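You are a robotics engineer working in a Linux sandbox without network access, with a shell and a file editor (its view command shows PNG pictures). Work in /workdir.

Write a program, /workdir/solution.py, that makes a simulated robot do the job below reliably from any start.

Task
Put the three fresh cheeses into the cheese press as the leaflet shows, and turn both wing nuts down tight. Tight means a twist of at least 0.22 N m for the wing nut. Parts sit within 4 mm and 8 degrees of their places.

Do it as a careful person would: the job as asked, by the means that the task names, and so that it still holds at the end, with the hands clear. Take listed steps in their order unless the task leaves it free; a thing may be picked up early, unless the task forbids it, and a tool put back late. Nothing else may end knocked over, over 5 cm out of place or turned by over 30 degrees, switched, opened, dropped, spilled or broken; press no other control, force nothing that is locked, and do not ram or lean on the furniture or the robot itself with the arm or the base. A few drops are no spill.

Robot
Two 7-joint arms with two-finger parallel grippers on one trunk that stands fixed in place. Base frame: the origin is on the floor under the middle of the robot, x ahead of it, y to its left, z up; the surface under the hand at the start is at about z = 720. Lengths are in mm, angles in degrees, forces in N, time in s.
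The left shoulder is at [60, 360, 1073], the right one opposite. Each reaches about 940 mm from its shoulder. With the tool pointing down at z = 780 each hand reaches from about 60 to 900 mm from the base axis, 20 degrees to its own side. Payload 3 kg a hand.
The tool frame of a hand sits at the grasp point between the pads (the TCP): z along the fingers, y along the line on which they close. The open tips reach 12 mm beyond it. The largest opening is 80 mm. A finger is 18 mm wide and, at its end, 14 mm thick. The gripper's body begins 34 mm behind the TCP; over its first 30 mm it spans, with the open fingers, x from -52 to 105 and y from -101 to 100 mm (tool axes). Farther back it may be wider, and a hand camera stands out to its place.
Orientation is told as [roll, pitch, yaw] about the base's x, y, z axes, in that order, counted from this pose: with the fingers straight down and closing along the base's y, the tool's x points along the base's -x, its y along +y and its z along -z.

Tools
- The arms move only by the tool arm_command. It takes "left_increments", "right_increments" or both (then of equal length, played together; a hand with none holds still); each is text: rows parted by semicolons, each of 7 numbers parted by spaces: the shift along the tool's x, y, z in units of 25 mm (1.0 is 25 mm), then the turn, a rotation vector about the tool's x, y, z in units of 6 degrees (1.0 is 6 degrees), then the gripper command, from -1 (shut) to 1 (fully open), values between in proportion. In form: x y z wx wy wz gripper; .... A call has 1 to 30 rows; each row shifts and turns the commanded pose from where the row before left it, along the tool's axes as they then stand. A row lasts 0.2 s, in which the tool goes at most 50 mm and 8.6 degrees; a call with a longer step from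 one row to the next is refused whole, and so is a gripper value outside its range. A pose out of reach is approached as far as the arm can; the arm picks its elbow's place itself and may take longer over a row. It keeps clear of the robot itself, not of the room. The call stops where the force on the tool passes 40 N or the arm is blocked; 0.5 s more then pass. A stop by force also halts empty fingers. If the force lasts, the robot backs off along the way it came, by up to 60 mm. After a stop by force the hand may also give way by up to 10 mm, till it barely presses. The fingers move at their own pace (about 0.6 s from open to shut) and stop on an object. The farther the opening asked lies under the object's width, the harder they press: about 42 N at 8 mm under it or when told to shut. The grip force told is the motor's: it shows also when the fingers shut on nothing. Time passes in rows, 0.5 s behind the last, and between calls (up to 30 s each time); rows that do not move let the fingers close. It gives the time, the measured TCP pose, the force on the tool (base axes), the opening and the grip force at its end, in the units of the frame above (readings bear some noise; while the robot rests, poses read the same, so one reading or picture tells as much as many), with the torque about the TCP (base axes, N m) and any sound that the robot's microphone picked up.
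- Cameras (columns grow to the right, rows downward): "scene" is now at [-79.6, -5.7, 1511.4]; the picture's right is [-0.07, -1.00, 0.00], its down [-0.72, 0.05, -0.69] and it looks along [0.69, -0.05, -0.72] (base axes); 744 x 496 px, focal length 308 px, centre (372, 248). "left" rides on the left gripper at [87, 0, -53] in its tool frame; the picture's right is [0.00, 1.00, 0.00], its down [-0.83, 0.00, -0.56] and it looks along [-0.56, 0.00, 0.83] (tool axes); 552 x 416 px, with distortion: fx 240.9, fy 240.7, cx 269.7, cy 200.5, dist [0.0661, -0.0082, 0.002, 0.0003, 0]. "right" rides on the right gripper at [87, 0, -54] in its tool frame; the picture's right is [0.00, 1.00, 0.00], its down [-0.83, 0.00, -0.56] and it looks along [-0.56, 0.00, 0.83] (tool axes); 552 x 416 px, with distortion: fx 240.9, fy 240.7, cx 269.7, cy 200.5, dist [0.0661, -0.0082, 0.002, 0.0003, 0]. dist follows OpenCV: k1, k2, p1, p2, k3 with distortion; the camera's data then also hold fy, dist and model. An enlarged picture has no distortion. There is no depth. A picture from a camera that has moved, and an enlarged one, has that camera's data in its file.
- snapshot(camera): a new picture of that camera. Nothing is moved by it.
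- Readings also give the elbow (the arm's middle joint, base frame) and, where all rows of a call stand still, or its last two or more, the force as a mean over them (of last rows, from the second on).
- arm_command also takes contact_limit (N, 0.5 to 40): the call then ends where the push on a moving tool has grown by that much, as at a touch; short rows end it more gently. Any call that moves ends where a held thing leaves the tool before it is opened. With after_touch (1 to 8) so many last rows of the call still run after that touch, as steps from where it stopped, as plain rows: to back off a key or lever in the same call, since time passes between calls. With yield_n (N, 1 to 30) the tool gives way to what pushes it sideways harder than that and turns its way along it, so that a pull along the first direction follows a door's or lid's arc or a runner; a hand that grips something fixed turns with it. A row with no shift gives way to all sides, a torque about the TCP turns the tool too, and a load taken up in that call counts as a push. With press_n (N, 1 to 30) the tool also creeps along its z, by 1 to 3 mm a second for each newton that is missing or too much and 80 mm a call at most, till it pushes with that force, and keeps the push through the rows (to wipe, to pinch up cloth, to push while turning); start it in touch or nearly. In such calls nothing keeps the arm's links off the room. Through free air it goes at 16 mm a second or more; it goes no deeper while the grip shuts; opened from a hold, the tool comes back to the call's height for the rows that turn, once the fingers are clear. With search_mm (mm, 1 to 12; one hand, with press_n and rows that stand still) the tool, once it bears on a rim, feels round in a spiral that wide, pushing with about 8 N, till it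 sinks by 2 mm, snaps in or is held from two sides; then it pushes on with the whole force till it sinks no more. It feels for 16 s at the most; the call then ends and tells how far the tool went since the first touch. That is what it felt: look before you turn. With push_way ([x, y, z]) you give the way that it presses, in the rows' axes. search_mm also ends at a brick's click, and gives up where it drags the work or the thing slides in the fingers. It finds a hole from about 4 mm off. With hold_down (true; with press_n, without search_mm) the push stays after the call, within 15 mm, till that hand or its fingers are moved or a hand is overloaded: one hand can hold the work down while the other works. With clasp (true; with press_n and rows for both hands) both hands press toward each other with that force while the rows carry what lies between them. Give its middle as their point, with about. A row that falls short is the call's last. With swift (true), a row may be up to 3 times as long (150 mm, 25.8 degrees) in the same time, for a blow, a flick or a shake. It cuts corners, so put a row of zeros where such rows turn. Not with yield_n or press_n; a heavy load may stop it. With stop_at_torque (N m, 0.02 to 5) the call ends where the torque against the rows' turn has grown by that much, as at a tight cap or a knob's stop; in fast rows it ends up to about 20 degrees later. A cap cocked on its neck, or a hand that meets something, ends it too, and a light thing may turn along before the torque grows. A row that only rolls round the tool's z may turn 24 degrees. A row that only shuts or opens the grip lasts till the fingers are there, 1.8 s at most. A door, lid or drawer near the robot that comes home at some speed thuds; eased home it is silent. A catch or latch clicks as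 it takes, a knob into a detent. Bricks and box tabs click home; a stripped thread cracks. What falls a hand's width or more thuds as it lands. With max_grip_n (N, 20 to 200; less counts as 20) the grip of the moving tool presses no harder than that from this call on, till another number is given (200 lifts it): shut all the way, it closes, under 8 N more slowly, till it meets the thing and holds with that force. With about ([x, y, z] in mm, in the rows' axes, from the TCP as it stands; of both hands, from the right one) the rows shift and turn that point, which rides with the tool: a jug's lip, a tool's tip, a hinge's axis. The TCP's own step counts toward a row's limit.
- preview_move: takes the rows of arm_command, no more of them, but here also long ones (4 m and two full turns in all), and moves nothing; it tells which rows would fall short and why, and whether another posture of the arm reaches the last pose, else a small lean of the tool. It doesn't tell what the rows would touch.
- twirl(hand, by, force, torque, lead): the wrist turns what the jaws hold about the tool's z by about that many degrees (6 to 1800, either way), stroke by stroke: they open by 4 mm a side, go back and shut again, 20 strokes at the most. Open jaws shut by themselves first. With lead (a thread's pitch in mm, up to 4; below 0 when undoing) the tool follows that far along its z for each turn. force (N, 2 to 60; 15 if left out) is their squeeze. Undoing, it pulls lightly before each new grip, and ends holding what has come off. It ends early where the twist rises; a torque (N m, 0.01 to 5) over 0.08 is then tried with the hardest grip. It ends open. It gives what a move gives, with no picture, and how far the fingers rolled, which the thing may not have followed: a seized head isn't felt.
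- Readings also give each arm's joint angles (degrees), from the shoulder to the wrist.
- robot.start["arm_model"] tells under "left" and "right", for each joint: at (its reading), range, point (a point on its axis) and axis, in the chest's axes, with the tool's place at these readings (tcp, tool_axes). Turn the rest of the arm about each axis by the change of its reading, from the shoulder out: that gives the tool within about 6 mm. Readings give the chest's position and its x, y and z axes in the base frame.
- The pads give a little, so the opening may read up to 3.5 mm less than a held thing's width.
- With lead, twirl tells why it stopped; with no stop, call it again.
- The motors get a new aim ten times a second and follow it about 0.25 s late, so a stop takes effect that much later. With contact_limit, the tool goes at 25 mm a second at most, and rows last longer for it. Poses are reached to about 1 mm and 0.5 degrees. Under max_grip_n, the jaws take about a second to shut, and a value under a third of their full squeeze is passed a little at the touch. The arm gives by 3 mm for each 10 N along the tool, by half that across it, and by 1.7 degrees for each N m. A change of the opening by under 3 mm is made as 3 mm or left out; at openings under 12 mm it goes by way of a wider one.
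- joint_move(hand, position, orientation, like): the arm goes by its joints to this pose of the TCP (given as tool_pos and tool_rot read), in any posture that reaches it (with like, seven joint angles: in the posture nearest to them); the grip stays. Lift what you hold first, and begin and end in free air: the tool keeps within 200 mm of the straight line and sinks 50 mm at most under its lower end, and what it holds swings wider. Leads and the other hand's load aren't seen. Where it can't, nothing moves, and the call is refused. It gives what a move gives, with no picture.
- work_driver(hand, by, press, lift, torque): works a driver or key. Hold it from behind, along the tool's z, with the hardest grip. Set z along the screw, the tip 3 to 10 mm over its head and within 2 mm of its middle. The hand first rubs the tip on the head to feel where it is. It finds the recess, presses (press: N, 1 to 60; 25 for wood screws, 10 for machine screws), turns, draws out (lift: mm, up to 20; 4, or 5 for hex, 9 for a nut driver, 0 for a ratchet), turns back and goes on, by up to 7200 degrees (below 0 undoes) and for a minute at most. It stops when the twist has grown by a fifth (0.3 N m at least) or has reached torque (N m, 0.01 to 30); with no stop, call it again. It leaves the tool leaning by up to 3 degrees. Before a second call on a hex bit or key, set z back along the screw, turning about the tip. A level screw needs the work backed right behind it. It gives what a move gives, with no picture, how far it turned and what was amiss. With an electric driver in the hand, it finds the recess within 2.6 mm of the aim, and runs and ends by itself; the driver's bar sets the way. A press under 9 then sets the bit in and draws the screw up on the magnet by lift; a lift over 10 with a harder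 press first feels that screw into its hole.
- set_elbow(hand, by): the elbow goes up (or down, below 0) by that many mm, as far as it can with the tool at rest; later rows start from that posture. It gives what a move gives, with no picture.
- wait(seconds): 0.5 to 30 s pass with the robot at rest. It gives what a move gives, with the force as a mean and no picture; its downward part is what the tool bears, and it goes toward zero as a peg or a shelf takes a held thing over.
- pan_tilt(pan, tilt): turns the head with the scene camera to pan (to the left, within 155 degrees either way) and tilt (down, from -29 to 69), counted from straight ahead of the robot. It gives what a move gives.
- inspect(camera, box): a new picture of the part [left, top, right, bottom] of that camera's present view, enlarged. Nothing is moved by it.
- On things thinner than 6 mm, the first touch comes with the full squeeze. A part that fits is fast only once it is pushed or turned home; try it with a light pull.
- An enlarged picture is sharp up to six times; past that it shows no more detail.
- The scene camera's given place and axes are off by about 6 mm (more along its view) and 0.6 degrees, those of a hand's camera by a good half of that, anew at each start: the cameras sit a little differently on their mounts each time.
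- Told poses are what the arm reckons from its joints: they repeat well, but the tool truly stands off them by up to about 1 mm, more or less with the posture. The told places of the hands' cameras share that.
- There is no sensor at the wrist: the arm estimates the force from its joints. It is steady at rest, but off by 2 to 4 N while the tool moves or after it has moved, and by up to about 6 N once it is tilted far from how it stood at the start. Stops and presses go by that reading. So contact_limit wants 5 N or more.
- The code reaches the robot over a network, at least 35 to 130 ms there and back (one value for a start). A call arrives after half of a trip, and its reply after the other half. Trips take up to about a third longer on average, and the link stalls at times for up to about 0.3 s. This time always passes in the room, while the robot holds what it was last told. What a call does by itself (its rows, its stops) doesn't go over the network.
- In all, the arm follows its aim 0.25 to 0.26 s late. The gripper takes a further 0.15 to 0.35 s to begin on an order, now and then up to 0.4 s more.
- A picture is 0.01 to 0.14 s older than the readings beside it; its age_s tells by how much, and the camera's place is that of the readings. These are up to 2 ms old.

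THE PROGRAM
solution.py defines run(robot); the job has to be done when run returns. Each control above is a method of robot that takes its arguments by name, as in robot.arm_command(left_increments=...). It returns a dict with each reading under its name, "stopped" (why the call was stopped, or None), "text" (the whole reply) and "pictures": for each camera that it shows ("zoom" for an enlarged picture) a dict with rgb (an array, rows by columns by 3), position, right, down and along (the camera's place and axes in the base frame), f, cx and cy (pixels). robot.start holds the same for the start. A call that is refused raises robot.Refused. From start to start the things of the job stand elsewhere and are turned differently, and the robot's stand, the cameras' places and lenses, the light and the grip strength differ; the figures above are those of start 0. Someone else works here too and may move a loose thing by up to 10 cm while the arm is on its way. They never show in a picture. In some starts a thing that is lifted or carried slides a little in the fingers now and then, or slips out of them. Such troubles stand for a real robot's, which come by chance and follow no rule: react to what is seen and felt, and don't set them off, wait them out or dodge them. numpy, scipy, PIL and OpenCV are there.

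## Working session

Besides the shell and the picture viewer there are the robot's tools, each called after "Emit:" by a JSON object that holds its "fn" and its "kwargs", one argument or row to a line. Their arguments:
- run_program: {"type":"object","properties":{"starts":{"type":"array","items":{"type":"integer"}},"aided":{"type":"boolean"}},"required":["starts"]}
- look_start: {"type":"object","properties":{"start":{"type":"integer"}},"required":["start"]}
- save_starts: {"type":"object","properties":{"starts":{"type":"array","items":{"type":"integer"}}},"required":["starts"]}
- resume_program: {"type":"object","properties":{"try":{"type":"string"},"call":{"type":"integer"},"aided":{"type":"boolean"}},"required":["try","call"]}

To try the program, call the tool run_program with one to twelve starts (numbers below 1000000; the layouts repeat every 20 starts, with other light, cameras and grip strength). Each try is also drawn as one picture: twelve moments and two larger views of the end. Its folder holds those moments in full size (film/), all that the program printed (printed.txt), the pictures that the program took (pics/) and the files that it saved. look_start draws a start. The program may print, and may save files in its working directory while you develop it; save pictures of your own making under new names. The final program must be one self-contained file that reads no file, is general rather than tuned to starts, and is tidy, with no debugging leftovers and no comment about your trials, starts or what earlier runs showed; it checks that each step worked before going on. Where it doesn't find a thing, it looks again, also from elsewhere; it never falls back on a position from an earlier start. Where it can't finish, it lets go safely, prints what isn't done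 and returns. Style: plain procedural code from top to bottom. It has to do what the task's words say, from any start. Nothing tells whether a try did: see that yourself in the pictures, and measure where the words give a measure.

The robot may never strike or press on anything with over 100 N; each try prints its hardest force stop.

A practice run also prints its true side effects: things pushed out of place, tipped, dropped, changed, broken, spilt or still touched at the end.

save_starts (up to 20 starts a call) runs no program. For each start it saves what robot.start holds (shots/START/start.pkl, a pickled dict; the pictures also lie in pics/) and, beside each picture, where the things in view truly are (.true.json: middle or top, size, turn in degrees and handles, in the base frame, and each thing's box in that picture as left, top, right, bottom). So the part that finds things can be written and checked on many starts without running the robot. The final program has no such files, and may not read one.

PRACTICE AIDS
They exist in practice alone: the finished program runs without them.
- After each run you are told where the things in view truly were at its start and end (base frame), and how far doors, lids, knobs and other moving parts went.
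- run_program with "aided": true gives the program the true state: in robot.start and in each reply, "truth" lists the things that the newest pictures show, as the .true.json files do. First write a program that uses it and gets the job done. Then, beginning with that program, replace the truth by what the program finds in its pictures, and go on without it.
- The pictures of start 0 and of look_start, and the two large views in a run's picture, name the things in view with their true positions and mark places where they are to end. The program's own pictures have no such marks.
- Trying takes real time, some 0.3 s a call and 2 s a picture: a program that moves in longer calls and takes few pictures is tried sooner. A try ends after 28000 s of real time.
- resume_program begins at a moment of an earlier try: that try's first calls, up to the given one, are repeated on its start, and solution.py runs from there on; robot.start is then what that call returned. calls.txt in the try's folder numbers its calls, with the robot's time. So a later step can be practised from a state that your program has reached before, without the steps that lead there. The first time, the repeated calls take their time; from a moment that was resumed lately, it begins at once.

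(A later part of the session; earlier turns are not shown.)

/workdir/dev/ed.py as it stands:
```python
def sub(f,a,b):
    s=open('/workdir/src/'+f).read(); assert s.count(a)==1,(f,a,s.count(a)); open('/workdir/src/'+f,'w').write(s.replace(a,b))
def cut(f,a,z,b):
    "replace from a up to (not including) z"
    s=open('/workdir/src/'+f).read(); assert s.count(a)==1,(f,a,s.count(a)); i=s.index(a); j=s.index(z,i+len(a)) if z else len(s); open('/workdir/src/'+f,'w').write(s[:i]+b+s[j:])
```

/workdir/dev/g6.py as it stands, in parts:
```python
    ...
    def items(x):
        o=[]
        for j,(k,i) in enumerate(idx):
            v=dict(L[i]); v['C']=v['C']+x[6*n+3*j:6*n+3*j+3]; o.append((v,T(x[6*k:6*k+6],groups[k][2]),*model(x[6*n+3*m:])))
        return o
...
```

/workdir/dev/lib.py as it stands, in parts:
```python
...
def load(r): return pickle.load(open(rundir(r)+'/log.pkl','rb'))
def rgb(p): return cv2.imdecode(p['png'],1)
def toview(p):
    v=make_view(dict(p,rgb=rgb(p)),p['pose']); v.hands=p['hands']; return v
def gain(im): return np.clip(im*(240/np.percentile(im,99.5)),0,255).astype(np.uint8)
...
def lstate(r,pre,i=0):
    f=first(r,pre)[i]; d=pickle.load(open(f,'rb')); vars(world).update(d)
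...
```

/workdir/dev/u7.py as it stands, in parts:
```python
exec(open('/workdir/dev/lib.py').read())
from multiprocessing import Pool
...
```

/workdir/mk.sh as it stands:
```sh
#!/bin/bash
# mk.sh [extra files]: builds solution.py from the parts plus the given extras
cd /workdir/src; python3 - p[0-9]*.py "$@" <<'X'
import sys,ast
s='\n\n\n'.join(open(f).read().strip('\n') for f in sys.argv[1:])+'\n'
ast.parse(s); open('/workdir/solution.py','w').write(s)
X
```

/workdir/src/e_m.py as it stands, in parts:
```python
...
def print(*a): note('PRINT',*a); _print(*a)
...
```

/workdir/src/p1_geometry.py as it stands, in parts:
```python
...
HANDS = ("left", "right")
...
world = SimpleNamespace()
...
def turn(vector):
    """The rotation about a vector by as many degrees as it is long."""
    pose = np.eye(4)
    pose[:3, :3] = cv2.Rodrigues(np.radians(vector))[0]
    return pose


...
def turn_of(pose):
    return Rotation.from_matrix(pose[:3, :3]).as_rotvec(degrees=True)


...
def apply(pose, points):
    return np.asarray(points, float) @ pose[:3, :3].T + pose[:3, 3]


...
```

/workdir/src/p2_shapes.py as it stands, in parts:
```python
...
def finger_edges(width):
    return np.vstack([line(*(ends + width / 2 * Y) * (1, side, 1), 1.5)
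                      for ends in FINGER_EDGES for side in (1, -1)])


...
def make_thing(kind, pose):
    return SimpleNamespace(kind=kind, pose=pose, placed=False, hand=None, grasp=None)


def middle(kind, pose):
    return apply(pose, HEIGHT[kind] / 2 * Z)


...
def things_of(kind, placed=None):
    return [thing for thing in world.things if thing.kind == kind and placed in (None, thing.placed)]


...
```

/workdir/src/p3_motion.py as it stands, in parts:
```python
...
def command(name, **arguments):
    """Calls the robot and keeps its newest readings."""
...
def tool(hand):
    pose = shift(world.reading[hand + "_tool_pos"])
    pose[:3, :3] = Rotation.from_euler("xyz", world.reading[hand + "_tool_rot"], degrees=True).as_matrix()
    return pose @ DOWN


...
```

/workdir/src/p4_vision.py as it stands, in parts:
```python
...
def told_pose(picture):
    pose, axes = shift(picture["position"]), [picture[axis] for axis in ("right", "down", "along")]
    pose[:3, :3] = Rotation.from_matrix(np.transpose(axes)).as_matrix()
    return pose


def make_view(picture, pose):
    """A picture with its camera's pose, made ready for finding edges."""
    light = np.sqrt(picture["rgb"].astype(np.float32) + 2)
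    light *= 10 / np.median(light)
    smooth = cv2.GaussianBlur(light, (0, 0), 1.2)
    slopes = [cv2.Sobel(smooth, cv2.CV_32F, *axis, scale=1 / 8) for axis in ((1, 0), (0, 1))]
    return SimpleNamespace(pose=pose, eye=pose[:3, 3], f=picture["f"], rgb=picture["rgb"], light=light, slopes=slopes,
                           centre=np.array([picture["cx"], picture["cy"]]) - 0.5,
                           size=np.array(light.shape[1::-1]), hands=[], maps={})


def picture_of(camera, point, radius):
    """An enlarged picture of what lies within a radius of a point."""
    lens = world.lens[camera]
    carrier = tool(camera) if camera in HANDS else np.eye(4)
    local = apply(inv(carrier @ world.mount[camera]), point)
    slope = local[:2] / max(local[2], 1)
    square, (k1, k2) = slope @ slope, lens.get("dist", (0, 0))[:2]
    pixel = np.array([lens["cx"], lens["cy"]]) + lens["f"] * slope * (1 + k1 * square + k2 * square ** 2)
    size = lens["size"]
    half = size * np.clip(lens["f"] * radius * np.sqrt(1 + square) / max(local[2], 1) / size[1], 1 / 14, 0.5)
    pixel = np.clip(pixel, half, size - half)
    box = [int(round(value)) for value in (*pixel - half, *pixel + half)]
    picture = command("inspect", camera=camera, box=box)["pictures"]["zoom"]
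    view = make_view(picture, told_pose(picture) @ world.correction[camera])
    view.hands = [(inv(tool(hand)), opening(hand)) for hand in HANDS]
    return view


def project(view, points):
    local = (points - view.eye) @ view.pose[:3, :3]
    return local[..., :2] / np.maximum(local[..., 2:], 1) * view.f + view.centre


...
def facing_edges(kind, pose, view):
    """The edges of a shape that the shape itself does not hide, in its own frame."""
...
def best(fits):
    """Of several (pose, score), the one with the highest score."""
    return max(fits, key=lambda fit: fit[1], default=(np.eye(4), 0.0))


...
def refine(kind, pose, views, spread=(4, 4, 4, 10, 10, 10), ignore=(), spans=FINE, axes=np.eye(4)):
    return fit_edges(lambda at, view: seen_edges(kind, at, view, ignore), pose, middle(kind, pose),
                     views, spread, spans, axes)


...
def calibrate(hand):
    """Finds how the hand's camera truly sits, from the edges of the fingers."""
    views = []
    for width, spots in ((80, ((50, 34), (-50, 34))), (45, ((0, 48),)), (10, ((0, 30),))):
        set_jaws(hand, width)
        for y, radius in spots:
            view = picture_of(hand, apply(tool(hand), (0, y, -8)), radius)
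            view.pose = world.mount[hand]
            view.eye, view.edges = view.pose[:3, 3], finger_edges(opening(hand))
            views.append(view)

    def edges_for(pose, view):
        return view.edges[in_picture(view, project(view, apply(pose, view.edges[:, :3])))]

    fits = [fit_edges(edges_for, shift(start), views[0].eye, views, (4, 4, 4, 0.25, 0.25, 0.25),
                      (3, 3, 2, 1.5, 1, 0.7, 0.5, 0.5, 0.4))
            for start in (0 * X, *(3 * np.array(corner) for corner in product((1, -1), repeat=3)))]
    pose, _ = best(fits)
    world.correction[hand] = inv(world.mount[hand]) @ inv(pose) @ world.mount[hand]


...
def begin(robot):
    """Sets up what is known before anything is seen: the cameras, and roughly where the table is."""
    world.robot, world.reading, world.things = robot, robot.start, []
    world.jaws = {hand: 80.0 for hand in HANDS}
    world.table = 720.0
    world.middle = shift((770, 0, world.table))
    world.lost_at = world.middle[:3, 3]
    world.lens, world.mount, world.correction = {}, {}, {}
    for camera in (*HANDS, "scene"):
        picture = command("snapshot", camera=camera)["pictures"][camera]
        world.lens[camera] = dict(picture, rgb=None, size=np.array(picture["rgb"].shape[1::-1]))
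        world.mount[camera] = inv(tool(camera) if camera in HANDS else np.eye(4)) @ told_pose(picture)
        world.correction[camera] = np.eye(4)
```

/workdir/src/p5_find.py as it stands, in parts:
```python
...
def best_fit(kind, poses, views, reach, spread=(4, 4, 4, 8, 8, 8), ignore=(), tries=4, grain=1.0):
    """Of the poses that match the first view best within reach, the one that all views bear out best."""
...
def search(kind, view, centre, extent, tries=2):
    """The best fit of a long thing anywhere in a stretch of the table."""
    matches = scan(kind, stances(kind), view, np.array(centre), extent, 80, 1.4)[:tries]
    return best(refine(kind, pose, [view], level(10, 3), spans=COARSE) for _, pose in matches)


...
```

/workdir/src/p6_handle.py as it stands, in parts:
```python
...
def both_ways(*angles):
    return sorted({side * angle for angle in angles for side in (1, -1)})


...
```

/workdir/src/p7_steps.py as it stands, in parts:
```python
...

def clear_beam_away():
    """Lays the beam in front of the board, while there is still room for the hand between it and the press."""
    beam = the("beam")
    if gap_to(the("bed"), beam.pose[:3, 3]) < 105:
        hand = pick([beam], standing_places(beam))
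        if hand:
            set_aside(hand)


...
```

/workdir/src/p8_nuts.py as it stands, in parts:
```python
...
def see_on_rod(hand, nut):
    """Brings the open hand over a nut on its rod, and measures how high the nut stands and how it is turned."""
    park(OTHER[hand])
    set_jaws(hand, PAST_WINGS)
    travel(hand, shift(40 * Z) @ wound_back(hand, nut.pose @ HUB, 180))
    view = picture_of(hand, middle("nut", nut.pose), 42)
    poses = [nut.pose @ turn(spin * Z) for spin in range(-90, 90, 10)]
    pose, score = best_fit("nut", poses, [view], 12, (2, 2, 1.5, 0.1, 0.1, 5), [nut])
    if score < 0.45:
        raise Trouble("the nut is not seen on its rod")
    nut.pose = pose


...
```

View /workdir/a.png

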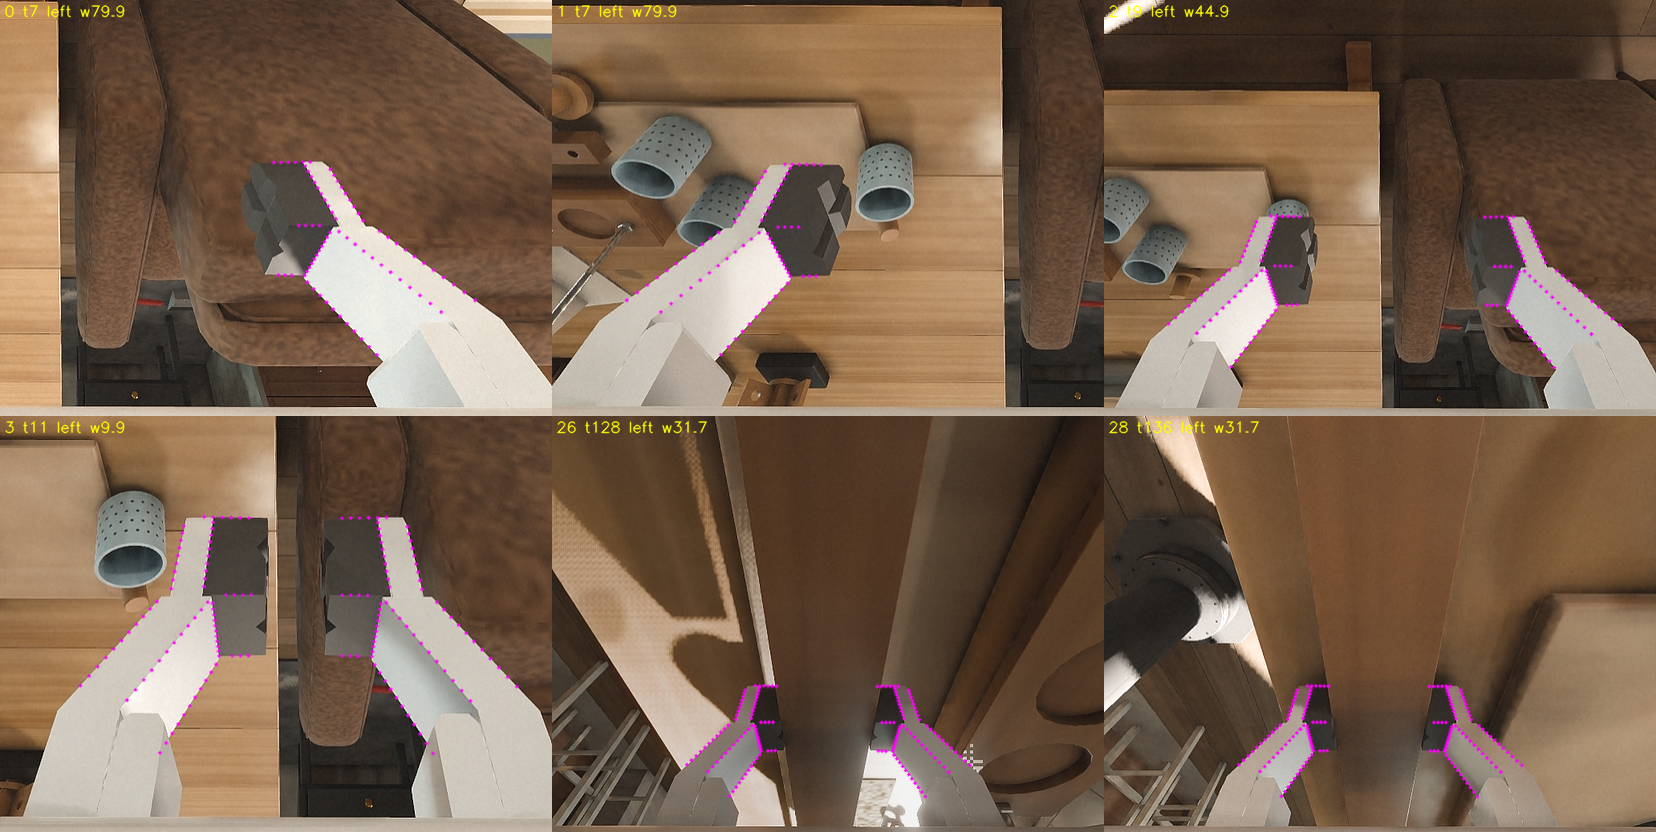

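```bash
cd /workdir; export OMP_NUM_THREADS=1; cat > /tmp/a.py <<'X'
exec(open('/workdir/dev/lib.py').read())
L=load('056_start144'); lstate('056_start144','clear_beam')
for i in (23,24,25,26,27,28):
    p=L[i]; h=p['camera']; fr,w=p['hands'][HANDS.index(h)]
    d=inv(world.mount[h]@world.correction[h])@fr@p['pose']
    b=[pose for k,pose,pl,hh in p['things'] if k=='beam'][0]
    print(i,d[:3,3].round(2),turn_of(d).round(2),'tool',inv(fr)[:3,3].round(1),'beam in tool',(fr@b)[:3,3].round(1),(fr@b)[:3,1].round(3),(fr@b)[:3,2].round(3))
p=L[26]; fr,w=p['hands'][0]; b=[pose for k,pose,pl,hh in p['things'] if k=='beam'][0]
v=toview(p); im=cv2.resize(gain(rgb(p)),None,fx=2,fy=2)
e=facing_edges('beam',b,v)
for q in project(v,apply(b,e[:,:3])):
    if np.abs(q).max()<2000: cv2.circle(im,tuple(int(z) for z in np.round((q*2+.5)*16)),24,(255,0,255),-1,cv2.LINE_AA,4)
for q in project(v,apply(inv(fr),finger_edges(w)[:,:3])):
    if np.abs(q).max()<2000: cv2.circle(im,tuple(int(z) for z in np.round((q*2+.5)*16)),18,(0,255,0),-1,cv2.LINE_AA,4)
cv2.imwrite('/workdir/a.png',im[:,:,::-1])
X
python3 /tmp/a.py
```

```text
23 [-2.38 -0.96  0.11] [-0.15 -0.06  0.02] tool [698.4 -90.9 829.2] beam in tool [ 0.7 -1.3 87.2] [ 1.  0. -0.] [-0.  0. -1.]
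24 [-1.84 -0.56 -0.09] [-0.15  0.02  0.07] tool [694.8 -91.3 782.4] beam in tool [ 0.3  0.9 40.4] [ 1. -0. -0.] [-0. -0. -1.]
25 [-2.24 -0.94 -0.03] [-0.07 -0.04 -0.01] tool [696.3 -90.7 781.3] beam in tool [-0.2  0.  14.8] [ 1. -0.  0.] [ 0.  0. -1.]
26 [-2.34 -0.94 -0.03] [-0.08 -0.04 -0.01] tool [696.3 -90.7 781.3] beam in tool [-0.2  0.  14.8] [ 1. -0.  0.] [ 0.  0. -1.]
27 [-2.09 -0.84 -0.06] [-0.19 -0.06  0.02] tool [605.7 289.4 737.5] beam in tool [-0.5 -0.2  7.7] [ 1.   -0.01  0.04] [ 0.04 -0.   -1.  ]
28 [-2.09 -0.84 -0.06] [-0.19 -0.06  0.01] tool [605.7 289.4 737.5] beam in tool [-0.5 -0.2  7.7] [ 1.   -0.01  0.04] [ 0.04 -0.   -1.  ]
```

View /workdir/a.png

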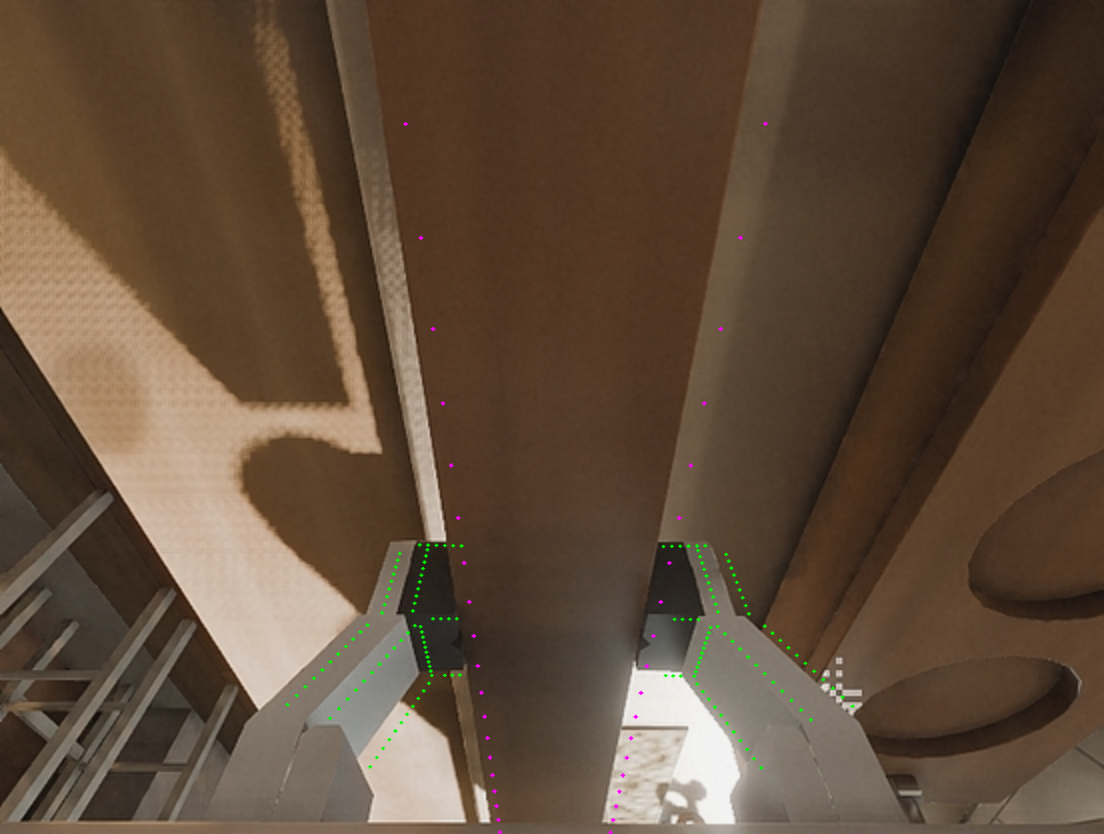

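```bash
cd /workdir; export OMP_NUM_THREADS=1; cat > /tmp/a.py <<'X'
exec(open('/workdir/dev/lib.py').read())
for s in range(140,152):
    L=load('056_start%d'%s); lstate('056_start%d'%s,'clear_beam')
    out=[]
    for hi,h in enumerate(HANDS):
        ds=[]
        for i,p in enumerate(L):
            if p['camera']==h and i>=8:
                d=inv(world.mount[h]@world.correction[h])@p['hands'][hi][0]@p['pose']; ds.append(np.r_[d[:3,3],turn_of(d)])
        ds=np.array(ds); out.append('%s med %s sd %s max %.1f'%(h,np.median(ds,0).round(2),ds[:,:3].std(0).round(2),np.abs(ds[:,:3]-np.median(ds[:,:3],0)).max()))
    print(s,*out,world.mount['left'][:3,3].round(1),world.mount['right'][:3,3].round(1))
X
python3 /tmp/a.py; python3 - <<'X'
import pickle,glob
d=pickle.load(open(sorted(glob.glob('/workdir/shots/*/start.pkl'))[0],'rb'))
print(d.keys()); print({k:v for k,v in d['pictures']['left'].items() if k!='rgb'})
X
head -5 runs/056_start144/calls.txt; ls runs/056_start144/pics | head; cat runs/056_start144/pics/001_left.json
```

```text
140 left med [ 0.   -0.67 -0.19 -0.04  0.04 -0.04] sd [0.53 0.47 0.33] max 1.6 right med [-0.61  0.34  0.1  -0.    0.02 -0.02] sd [0.32 0.28 0.27] max 1.1 [ 86.1   0.6 -53.4] [ 86.8   0.8 -53.8]
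141 left med [ 0.91 -0.57 -0.57  0.05  0.01 -0.01] sd [0.61 0.53 0.41] max 1.8 right med [-0.29  0.21  0.43 -0.01 -0.02  0.03] sd [0.36 0.33 0.24] max 0.9 [ 85.4  -0.2 -53. ] [ 86.7   0.2 -54.2]
142 left med [ 0.3  -0.65 -0.46  0.01 -0.04 -0.02] sd [0.62 0.47 0.39] max 1.6 right med [-0.53 -0.07  0.24 -0.02  0.01  0.04] sd [0.29 0.31 0.24] max 1.0 [ 85.6   0.3 -53.2] [ 86.4   0.6 -54.2]
143 left med [ 0.73 -0.3  -0.48  0.04  0.01 -0.02] sd [0.71 0.59 0.44] max 2.3 right med [-0.51 -0.2  -0.01  0.08 -0.01 -0.02] sd [0.45 0.37 0.27] max 1.1 [ 85.7   0.1 -52.8] [ 86.2   0.5 -54.1]
144 left med [-1.84 -0.6  -0.03 -0.1  -0.01  0.05] sd [0.87 0.66 0.46] max 1.7 right med [ 0.06  0.46  0.53 -0.04  0.05  0.05] sd [0.34 0.39 0.24] max 1.1 [ 87.1   1.6 -53.6] [ 87.4   0.3 -54.3]
145 left med [ 0.6  -0.17 -0.04 -0.1   0.06  0.05] sd [0.77 0.5  0.38] max 1.9 right med [-0.6  -0.41 -0.05  0.15  0.08  0.02] sd [0.41 0.27 0.25] max 1.2 [ 85.8  -0.1 -53.1] [ 85.9   0.5 -54.2]
146 left med [-1.17  0.58  0.06  0.04 -0.04 -0.05] sd [0.63 0.52 0.4 ] max 2.0 right med [ 0.41 -0.1   0.06 -0.02 -0.06  0.  ] sd [0.4  0.33 0.31] max 1.1 [ 87.8   0.4 -53. ] [ 86.9  -0.4 -54.1]
147 left med [ 0.74 -0.43  0.04  0.06  0.06 -0.03] sd [0.77 0.53 0.43] max 2.1 right med [-0.67 -0.17  0.29 -0.   -0.   -0.  ] sd [0.38 0.26 0.33] max 1.0 [ 85.5   0.  -53.1] [ 86.3   0.6 -54.3]
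148 left med [ 0.46 -0.47 -0.44 -0.08 -0.01  0.01] sd [0.56 0.51 0.39] max 1.9 right med [-0.37 -0.3  -0.03 -0.01  0.01 -0.04] sd [0.33 0.23 0.27] max 0.9 [ 85.7   0.2 -53.1] [ 86.1   0.5 -54.1]
149 left med [ 0.19 -0.27 -0.37 -0.02  0.04  0.05] sd [0.49 0.55 0.33] max 1.7 right med [-0.2  -0.08  0.01  0.08 -0.04 -0.04] sd [0.3  0.35 0.3 ] max 1.1 [ 86.1   0.6 -53. ] [ 86.4   0.4 -54. ]
150 left med [-0.51  0.37 -0.05 -0.07 -0.04 -0.03] sd [0.67 0.46 0.45] max 1.6 right med [ 0.32  0.16  0.24 -0.02 -0.04  0.09] sd [0.29 0.33 0.22] max 1.0 [ 87.5   0.9 -53.1] [ 87.   -0.1 -54.1]
151 left med [-0.97  1.02  0.47 -0.01 -0.06 -0.01] sd [0.81 0.64 0.54] max 2.5 right med [ 0.04 -0.61 -0.3  -0.01  0.03 -0.02] sd [0.4  0.32 0.27] max 1.0 [ 88.2   0.  -53.1] [ 86.3  -0.2 -54.2]
dict_keys(['stopped', 'text', 't', 'left_tool_pos', 'left_tool_rot', 'left_wrist_force', 'left_moment', 'left_gripper_width', 'left_finger_force', 'left_joint angles', 'left_elbow', 'right_tool_pos', 'right_tool_rot', 'right_wrist_force', 'right_moment', 'right_gripper_width', 'right_finger_force', 'right_joint angles', 'right_elbow', 'chest position', 'chest axes', 'head pan, tilt', 'pictures', 'arm_model'])
{'position': array([ 402.5,  197.1, 1102.7]), 'right': array([-6.e-04,  1.e+00, -3.e-04]), 'down': array([8.278e-01, 6.000e-04, 5.611e-01]), 'along': array([ 0.5611,  0.    , -0.8278]), 'f': 240.9, 'cx': 269.7, 'cy': 200.5, 'fy': 240.7, 'dist': array([ 0.0661, -0.0082,  0.002 ,  0.0003,  0.    ]), 'model': 'radial', 'age_s': 0.088}
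1 0.1 s snapshot
2 0.1 s snapshot
3 0.2 s snapshot
4 3.2 s arm_command
5 6.0 s arm_command
000_left.json
000_left.png
000_right.json
000_right.png
000_scene.json
000_scene.png
001_left.json
001_left.png
002_right.json
002_right.png
{"position": [448.3, 194.7, 1133.4], "right": [0.0005, 1.0, -0.0013], "down": [0.8275, 0.0003, 0.5613], "along": [0.5613, -0.0014, -0.8275], "f": 240.9, "cx": 269.7, "cy": 200.5, "fy": 240.7, "dist": [0.0661, -0.0082, 0.002, 0.0003, 0], "model": "radial", "age_s": 0.043}
```

```bash
cd /workdir; export OMP_NUM_THREADS=1; cat > /tmp/a.py <<'X'
exec(open('/workdir/dev/lib.py').read())
for s in range(140,152):
    L=load('056_start%d'%s); lstate('056_start%d'%s,'clear_beam')
    if s==145: print([L[i]['t'] for i in range(143,150)])
    for hi,h in enumerate(HANDS):
        A=[];B=[];P=[]
        for i,p in enumerate(L):
            if p['camera']==h and i>=8:
                T=inv(p['hands'][hi][0]); C=p['pose']@inv(world.correction[h])
                A.append(np.c_[T[:3,:3],np.eye(3)]); B.append(C[:3,3]-T[:3,3]); P.append(T[:3,3])
        A=np.vstack(A);B=np.concatenate(B)
        x=np.linalg.lstsq(A,B,rcond=None)[0]; r=(B-A@x).reshape(-1,3)
        print(s,h,'m',x[:3].round(2),'b',x[3:].round(2),'res sd',r.std(0).round(2),'max',np.abs(r).max().round(2))
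X
python3 /tmp/a.py
```

```text
140 left m [ 86.58  -0.02 -53.42] b [ 0.68  0.52 -0.17] res sd [0.16 0.17 0.23] max 0.75
140 right m [ 86.64  -0.   -53.46] b [-0.02  0.38  0.44] res sd [0.19 0.17 0.28] max 0.99
141 left m [ 86.6   -0.04 -53.41] b [ 1.09  0.11 -0.27] res sd [0.21 0.2  0.26] max 1.03
141 right m [ 86.6   -0.04 -53.43] b [0.21 0.38 0.54] res sd [0.21 0.18 0.25] max 0.83
142 left m [ 86.71  -0.03 -53.47] b [ 0.96  0.07 -0.26] res sd [0.19 0.16 0.25] max 1.15
142 right m [ 86.6   -0.01 -53.59] b [0.19 0.37 0.39] res sd [0.18 0.2  0.21] max 0.6
143 left m [ 86.65  -0.01 -53.69] b [ 1.23 -0.03 -0.57] res sd [0.19 0.21 0.27] max 1.1
143 right m [ 86.63   0.02 -53.36] b [0.26 0.46 0.66] res sd [0.17 0.23 0.23] max 0.84
144 left m [ 86.6    0.   -53.42] b [-0.47  1.24 -0.26] res sd [0.18 0.21 0.24] max 0.68
144 right m [ 86.64  -0.05 -53.56] b [-0.58  0.15  0.5 ] res sd [0.16 0.2  0.23] max 0.69
[1160.0, 1191.0, 1220.2, 1240.0, 1253.0, 1280.8, 1302.9]
145 left m [ 86.62  -0.02 -53.51] b [ 1.17 -0.28 -0.34] res sd [0.2  0.14 0.17] max 0.55
145 right m [ 86.6    0.01 -53.55] b [0.38 0.36 0.46] res sd [0.19 0.19 0.17] max 0.89
146 left m [ 86.57   0.04 -53.18] b [-1.21  0.33 -0.04] res sd [0.23 0.18 0.26] max 1.04
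146 right m [ 86.61   0.05 -53.38] b [-0.35 -0.37  0.62] res sd [0.19 0.22 0.28] max 0.8
147 left m [ 86.42  -0.04 -53.39] b [ 1.2  -0.1  -0.53] res sd [0.17 0.22 0.28] max 1.25
147 right m [ 86.57  -0.02 -53.4 ] b [0.25 0.39 0.56] res sd [0.21 0.24 0.27] max 0.76
148 left m [ 86.62  -0.05 -53.47] b [ 0.96  0.35 -0.2 ] res sd [0.18 0.16 0.23] max 0.68
148 right m [ 86.61   0.02 -53.51] b [0.12 0.39 0.46] res sd [0.17 0.18 0.23] max 0.73
149 left m [ 86.6    0.02 -53.36] b [ 0.79  0.57 -0.18] res sd [0.21 0.23 0.19] max 0.71
149 right m [ 86.65  -0.04 -53.48] b [-0.02  0.47  0.44] res sd [0.21 0.19 0.27] max 0.73
150 left m [ 86.68   0.01 -53.39] b [-0.55  0.86 -0.17] res sd [0.17 0.19 0.25] max 0.86
150 right m [ 86.63   0.01 -53.62] b [-0.44  0.    0.37] res sd [0.17 0.2  0.22] max 0.78
151 left m [ 86.54  -0.06 -53.58] b [-1.26 -0.09 -0.46] res sd [0.18 0.19 0.22] max 0.94
151 right m [ 86.58   0.   -53.55] b [-0.2  -0.55  0.57] res sd [0.16 0.18 0.21] max 0.65
```

```bash
cd /workdir; export OMP_NUM_THREADS=1; cat > /tmp/a.py <<'X'
exec(open('/workdir/dev/lib.py').read())
import re
tot=[[],[]]
for s in range(140,152):
    L=load('056_start%d'%s); lstate('056_start%d'%s,'clear_beam')
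    rows={h:[] for h in HANDS}
    for l in open('/workdir/runs/056_start%d/notes.txt'%s):
        m=re.search(r'examine (mould|follower|cheese) #(\d+) (\S+) d .* ERR \[([^\]]*)\]',l)
        if m and float(m[3])>.6:
            p=L[int(m[2])]; h=p['camera']; err=np.array(m[4].split(),float)
            rigid=inv(p['hands'][HANDS.index(h)][0])@world.mount[h]@world.correction[h]
            rows[h].append(np.r_[err,err+(rigid-p['pose'])[:3,3]])
    for h in HANDS:
        a=np.array(rows[h])
        if len(a)>3:
            print(s,h,len(a),'mean',a.mean(0).round(1),'sd',a.std(0).round(2)); tot[0].append(a-a.mean(0)); tot[1].append(a)
print(np.vstack(tot[0]).std(0), np.sqrt((np.vstack(tot[1])**2).mean(0)))
X
python3 /tmp/a.py
```

```text
140 left 10 mean [-0.2  0.9 -0.4 -0.2  0.2 -0.3] sd [0.28 0.45 0.38 0.33 0.43 0.28]
140 right 8 mean [ 0.4 -0.   0.6 -0.2  0.   0.5] sd [0.53 0.39 0.13 0.35 0.38 0.19]
141 left 25 mean [ 0.5  1.1  0.5 -0.   0.1  0.6] sd [0.84 0.64 0.29 0.35 0.3  0.24]
142 left 10 mean [-0.2  0.7  0.2 -0.2  0.3  0.3] sd [0.76 0.66 0.81 0.45 0.28 0.37]
142 right 8 mean [0.8 0.5 0.3 0.3 0.7 0.5] sd [0.5  0.31 0.41 0.27 0.29 0.26]
143 left 15 mean [0.9 0.7 0.8 0.3 0.3 0.7] sd [0.92 0.67 0.8  0.53 0.33 0.71]
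143 right 4 mean [-0.1  0.2  0.  -0.4  0.5  0. ] sd [0.2  0.23 0.13 0.34 0.05 0.15]
144 left 8 mean [-1.1  0.3  0.2 -0.3 -0.4  0.6] sd [1.03 1.12 0.4  0.22 0.28 0.24]
144 right 11 mean [-0.6 -0.4  0.3 -0.5 -0.8  0.6] sd [0.46 0.7  0.22 0.33 0.24 0.16]
145 left 12 mean [ 0.3  0.2  0.3 -0.3  0.2  0.3] sd [0.49 0.71 0.46 0.39 0.33 0.39]
145 right 6 mean [-0.6 -0.7 -0.  -0.8 -0.5  0.3] sd [0.29 0.97 0.26 0.2  0.46 0.25]
146 left 14 mean [-0.7 -1.1  0.4  0.  -0.4  0.3] sd [0.68 0.46 0.31 0.32 0.32 0.17]
146 right 4 mean [-0.8  0.4  0.4 -0.6  0.1  0.4] sd [0.35 0.46 0.26 0.12 0.27 0.11]
147 left 12 mean [-0.3  0.7 -0.7 -0.9  0.3 -0.3] sd [0.9  0.39 0.34 0.4  0.28 0.31]
147 right 6 mean [ 0.2 -0.4 -0.  -0.1 -0.3  0.5] sd [0.57 0.11 0.24 0.26 0.25 0.3 ]
148 left 10 mean [-0.1  0.9  1.  -0.3  0.3  0.9] sd [0.52 0.39 0.25 0.3  0.54 0.16]
148 right 8 mean [-0.4  0.   0.2 -0.5  0.2  0.3] sd [0.37 0.4  0.22 0.2  0.29 0.14]
149 left 12 mean [0.2 1.4 0.2 0.1 1.  0.1] sd [0.35 0.67 0.36 0.28 0.27 0.16]
149 right 6 mean [0.2 0.2 0.2 0.1 0.1 0.5] sd [0.35 0.45 0.3  0.15 0.27 0.17]
150 left 13 mean [-0.8  0.2  0.6 -0.6  0.2  0.5] sd [0.54 0.4  0.35 0.37 0.43 0.37]
150 right 13 mean [-0.5  0.4  0.5 -0.1  0.1  0.6] sd [0.3  0.3  0.19 0.29 0.32 0.28]
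151 left 8 mean [ 0.  -0.7  0.8  0.1  0.2  0.4] sd [0.32 0.24 0.3  0.21 0.36 0.38]
151 right 11 mean [-0.5 -0.4  0.4 -0.1  0.2  0.4] sd [0.61 0.32 0.18 0.42 0.24 0.16]
[0.62 0.56 0.39 0.34 0.33 0.31] [0.82 0.92 0.63 0.49 0.52 0.57]
```

```bash
cd /workdir; cp -r src bak/src_271020; grep -n "correction\|told_pose" src/*.py dev/*.py | cut -c1-170; cat > /tmp/e.py <<'X'
from ed import *
sub('p4_vision.py','''    carrier = tool(camera) if camera in HANDS else np.eye(4)
    local = apply(inv(carrier @ world.mount[camera]), point)
''','''    pose = carrier(camera) @ world.mount[camera]
    local = apply(inv(pose), point)
''')
sub('p4_vision.py','''    picture = command("inspect", camera=camera, box=box)["pictures"]["zoom"]
    view = make_view(picture, told_pose(picture) @ world.correction[camera])
''','''    view = make_view(command("inspect", camera=camera, box=box)["pictures"]["zoom"], pose)
''')
sub('p4_vision.py','''def make_view(picture, pose):''','''def carrier(camera):
    """The pose of what a camera is mounted on: a tool, or the base."""
    return tool(camera) if camera in HANDS else np.eye(4)


def make_view(picture, pose):''')
sub('p4_vision.py','''    pose, _ = best(fits)
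    world.correction[hand] = inv(world.mount[hand]) @ inv(pose) @ world.mount[hand]
''','''    world.mount[hand] = inv(best(fits)[0]) @ world.mount[hand]
''')
sub('p4_vision.py','''    world.lens, world.mount, world.correction = {}, {}, {}
''','''    world.lens, world.mount = {}, {}
''')
sub('p4_vision.py','''        world.mount[camera] = inv(tool(camera) if camera in HANDS else np.eye(4)) @ told_pose(picture)
        world.correction[camera] = np.eye(4)
''','''        world.mount[camera] = inv(carrier(camera)) @ told_pose(picture)
''')
sub('p8_nuts.py','''    view = picture_of(hand, middle("nut", nut.pose), 42)
    poses = [nut.pose @ turn(spin * Z) for spin in range(-90, 90, 10)]
    pose, score = best_fit("nut", poses, [view], 12, (2, 2, 1.5, 0.1, 0.1, 5), [nut])
''','''    views, spread = [picture_of(hand, middle("nut", nut.pose), 42)], (2, 2, 1.5, 0.1, 0.1, 5)
    poses = [nut.pose @ turn(spin * Z) for spin in both_ways(*range(0, 91, 10))]
    pose, score = best([best_fit("nut", poses, views, 12, spread, [nut])]
                       + [refine("nut", start, views, spread, [nut]) for start in poses[7:-7]])
''')
X
PYTHONPATH=/workdir/dev python3 /tmp/e.py; export OMP_NUM_THREADS=1; cat > /tmp/a.py <<'X'
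exec(open('/workdir/dev/lib.py').read())
import time
for s in (140,145,146,150):
    L=load('056_start%d'%s); lstate('056_start%d'%s,'tighten')
    for p in L:
        if p['camera']=='scene': d=inv(world.mount['scene'])@p['pose']; print('scene',d[:3,3].round(1),turn_of(d).round(2))
    for i,p in enumerate(L):
        if p['radius']!=42: continue
        view=toview(p); h=p['camera']; view.pose=inv(p['hands'][HANDS.index(h)][0])@world.mount[h]@world.correction[h]; view.eye=view.pose[:3,3]
        world.things=[make_thing(k,pose) for k,pose,pl,h in p['things']]
        for t,(k,pose,pl,h) in zip(world.things,p['things']): t.placed=pl
        nut=min(things_of('nut'),key=lambda t:norm(middle('nut',t.pose)-p['point']))
        poses = [nut.pose @ turn(spin * Z) for spin in both_ways(*range(0, 91, 10))]
        spread=(2, 2, 1.5, 0.1, 0.1, 5); t0=time.time()
        a=best_fit("nut", poses, [view], 12, spread, [nut]); b=best(refine("nut", start, [view], spread, [nut]) for start in poses[7:-7])
        print(s,i,*['%.2f %s %.0f'%(q[1],(q[0]-nut.pose)[:3,3].round(1),turn_of(q[0]@inv(nut.pose))[2]) for q in (a,b)],round(time.time()-t0,1))
X
python3 /tmp/a.py
```

```text
src/e_data.py:6:            s=calibrate(h); c=world.correction[h]; note('cal',h,round(s,2),c[:3,3],turn_of(c))
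src/p4_vision.py:6:def told_pose(picture):
src/p4_vision.py:36:    view = make_view(picture, told_pose(picture) @ world.correction[camera])
src/p4_vision.py:233:    world.correction[hand] = inv(world.mount[hand]) @ inv(pose) @ world.mount[hand]
src/p4_vision.py:269:    world.lens, world.mount, world.correction = {}, {}, {}
src/p4_vision.py:273:        world.mount[camera] = inv(tool(camera) if camera in HANDS else np.eye(4)) @ told_pose(picture)
src/p4_vision.py:274:        world.correction[camera] = np.eye(4)
dev/u16.py:7:    v=make_view(dict(j,rgb=im),told_pose(j))
scene [ 0.1 -0.   0. ] [-0.  0.  0.]
scene [-0.  -0.1  0.1] [-0.01  0.01  0.01]
140 141 0.72 [-5.2 -0.   0.1] 0 0.29 [ 0.1 -0.1  0.3] 9 0.2
140 142 0.81 [ 0.3  0.1 -0.5] -0 0.81 [ 0.3  0.1 -0.5] -0 0.2
140 143 0.70 [-0.3 -0.6 -0.4] -0 0.70 [-0.3 -0.5 -0.5] -0 0.2
140 144 0.78 [0.2 0.2 0.4] 0 0.77 [ 0.2 -0.1  0.1] 0 0.2
140 145 0.79 [-0.9  0.5 -0.2] -11 0.79 [-0.9  0.5 -0.2] -11 0.2
140 146 0.81 [0.2 0.4 0.5] 3 0.81 [0.4 0.5 0.3] 3 0.2
140 147 0.79 [-0.1 -0.2  0.1] 0 0.79 [-0.1 -0.2  0.1] 0 0.2
140 148 0.76 [-0.3  1.2  0.2] -3 0.76 [-0.2  1.2  0.1] -3 0.2
scene [ 0.  0. -0.] [0. 0. 0.]
scene [-0.1  0.1 -0.1] [0. 0. 0.]
145 140 0.76 [-1.2 -0.1  0.1] -1 0.76 [-1.2  0.2 -0.1] -1 0.2
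145 141 0.76 [-0.1  0.1  0.3] -1 0.76 [-0.1  0.1  0.3] -1 0.2
145 142 0.76 [-0.3  0.3  0.5] 0 0.76 [-0.3  0.3  0.5] 0 0.2
145 143 0.77 [-1.  -0.3  0.5] -0 0.77 [-1.  -0.3  0.5] -0 0.2
145 144 0.72 [-0.2  0.3 -0. ] -0 0.72 [-0.2  0.2  0. ] -0 0.2
145 145 0.80 [-0.4 -0.5 -0.1] -7 0.78 [-0.1 -0.4 -0.4] -7 0.2
145 146 0.54 [-0.6  0.9  0.1] -0 0.75 [-0.6  0.7  0.1] -10 0.2
145 147 0.54 [-0.8  0.9 -0.2] -0 0.73 [-0.9  0.6  0.1] -10 0.2
145 148 0.78 [-0.3 -0.1 -0.2] 1 0.78 [-0.3 -0.1 -0.2] 1 0.2
145 149 0.76 [0.  0.  0.2] 1 0.77 [0.2 0.  0.4] 1 0.2
scene [ 0. -0.  0.] [-0. -0.  0.]
scene [ 0.1  0.  -0. ] [0.   0.   0.01]
146 142 0.74 [-4.2  0.9 -0.6] -2 0.30 [ 0.2 -0.3  0.2] 10 0.2
146 143 0.78 [ 0.6  0.1 -0.8] -1 0.79 [ 0.3  0.2 -0.5] 0 0.2
146 144 0.76 [-0.6  0.7 -0.4] -0 0.76 [-0.6  0.4 -0.1] -1 0.2
146 145 0.76 [-0.   0.3 -0. ] -1 0.76 [ 0.2  0.4 -0.3] -1 0.2
146 146 0.74 [-3.1  2.1 -0.5] -0 0.41 [-2.1  0.8  0.4] 2 0.2
146 147 0.80 [-0.1  0.3 -0.6] 1 0.80 [-0.1  0.3 -0.6] 1 0.2
scene [-0. -0.  0.] [-0. -0.  0.]
scene [-0. -0.  0.] [-0.    0.01  0.  ]
150 158 0.73 [-2.8 -1.   0.1] -1 0.36 [-1.3 -1.9 -0.5] -15 0.2
150 159 0.79 [ 0.3  0.1 -0.2] -1 0.79 [ 0.3  0.1 -0.2] -1 0.2
150 160 0.75 [-0.6 -0.6 -0.2] 1 0.76 [-0.4 -0.5 -0.5] 1 0.2
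150 161 0.74 [ 0.4 -0.1 -0.5] -0 0.74 [ 0.4 -0.1 -0.5] -0 0.2
150 162 0.76 [-0.1 -0.2 -0.1] 1 0.77 [ 0.  -0.2 -0.2] 1 0.2
150 163 0.79 [ 0.  -1.3  0.2] 2 0.79 [ 0.  -1.3  0.2] 2 0.2
```

```bash
cd /workdir; ./mk.sh dbg.py e_m.py; grep -n "correction" solution.py; python3 -c "import ast;ast.parse(open('solution.py').read())"
```

```text
(no output)
```

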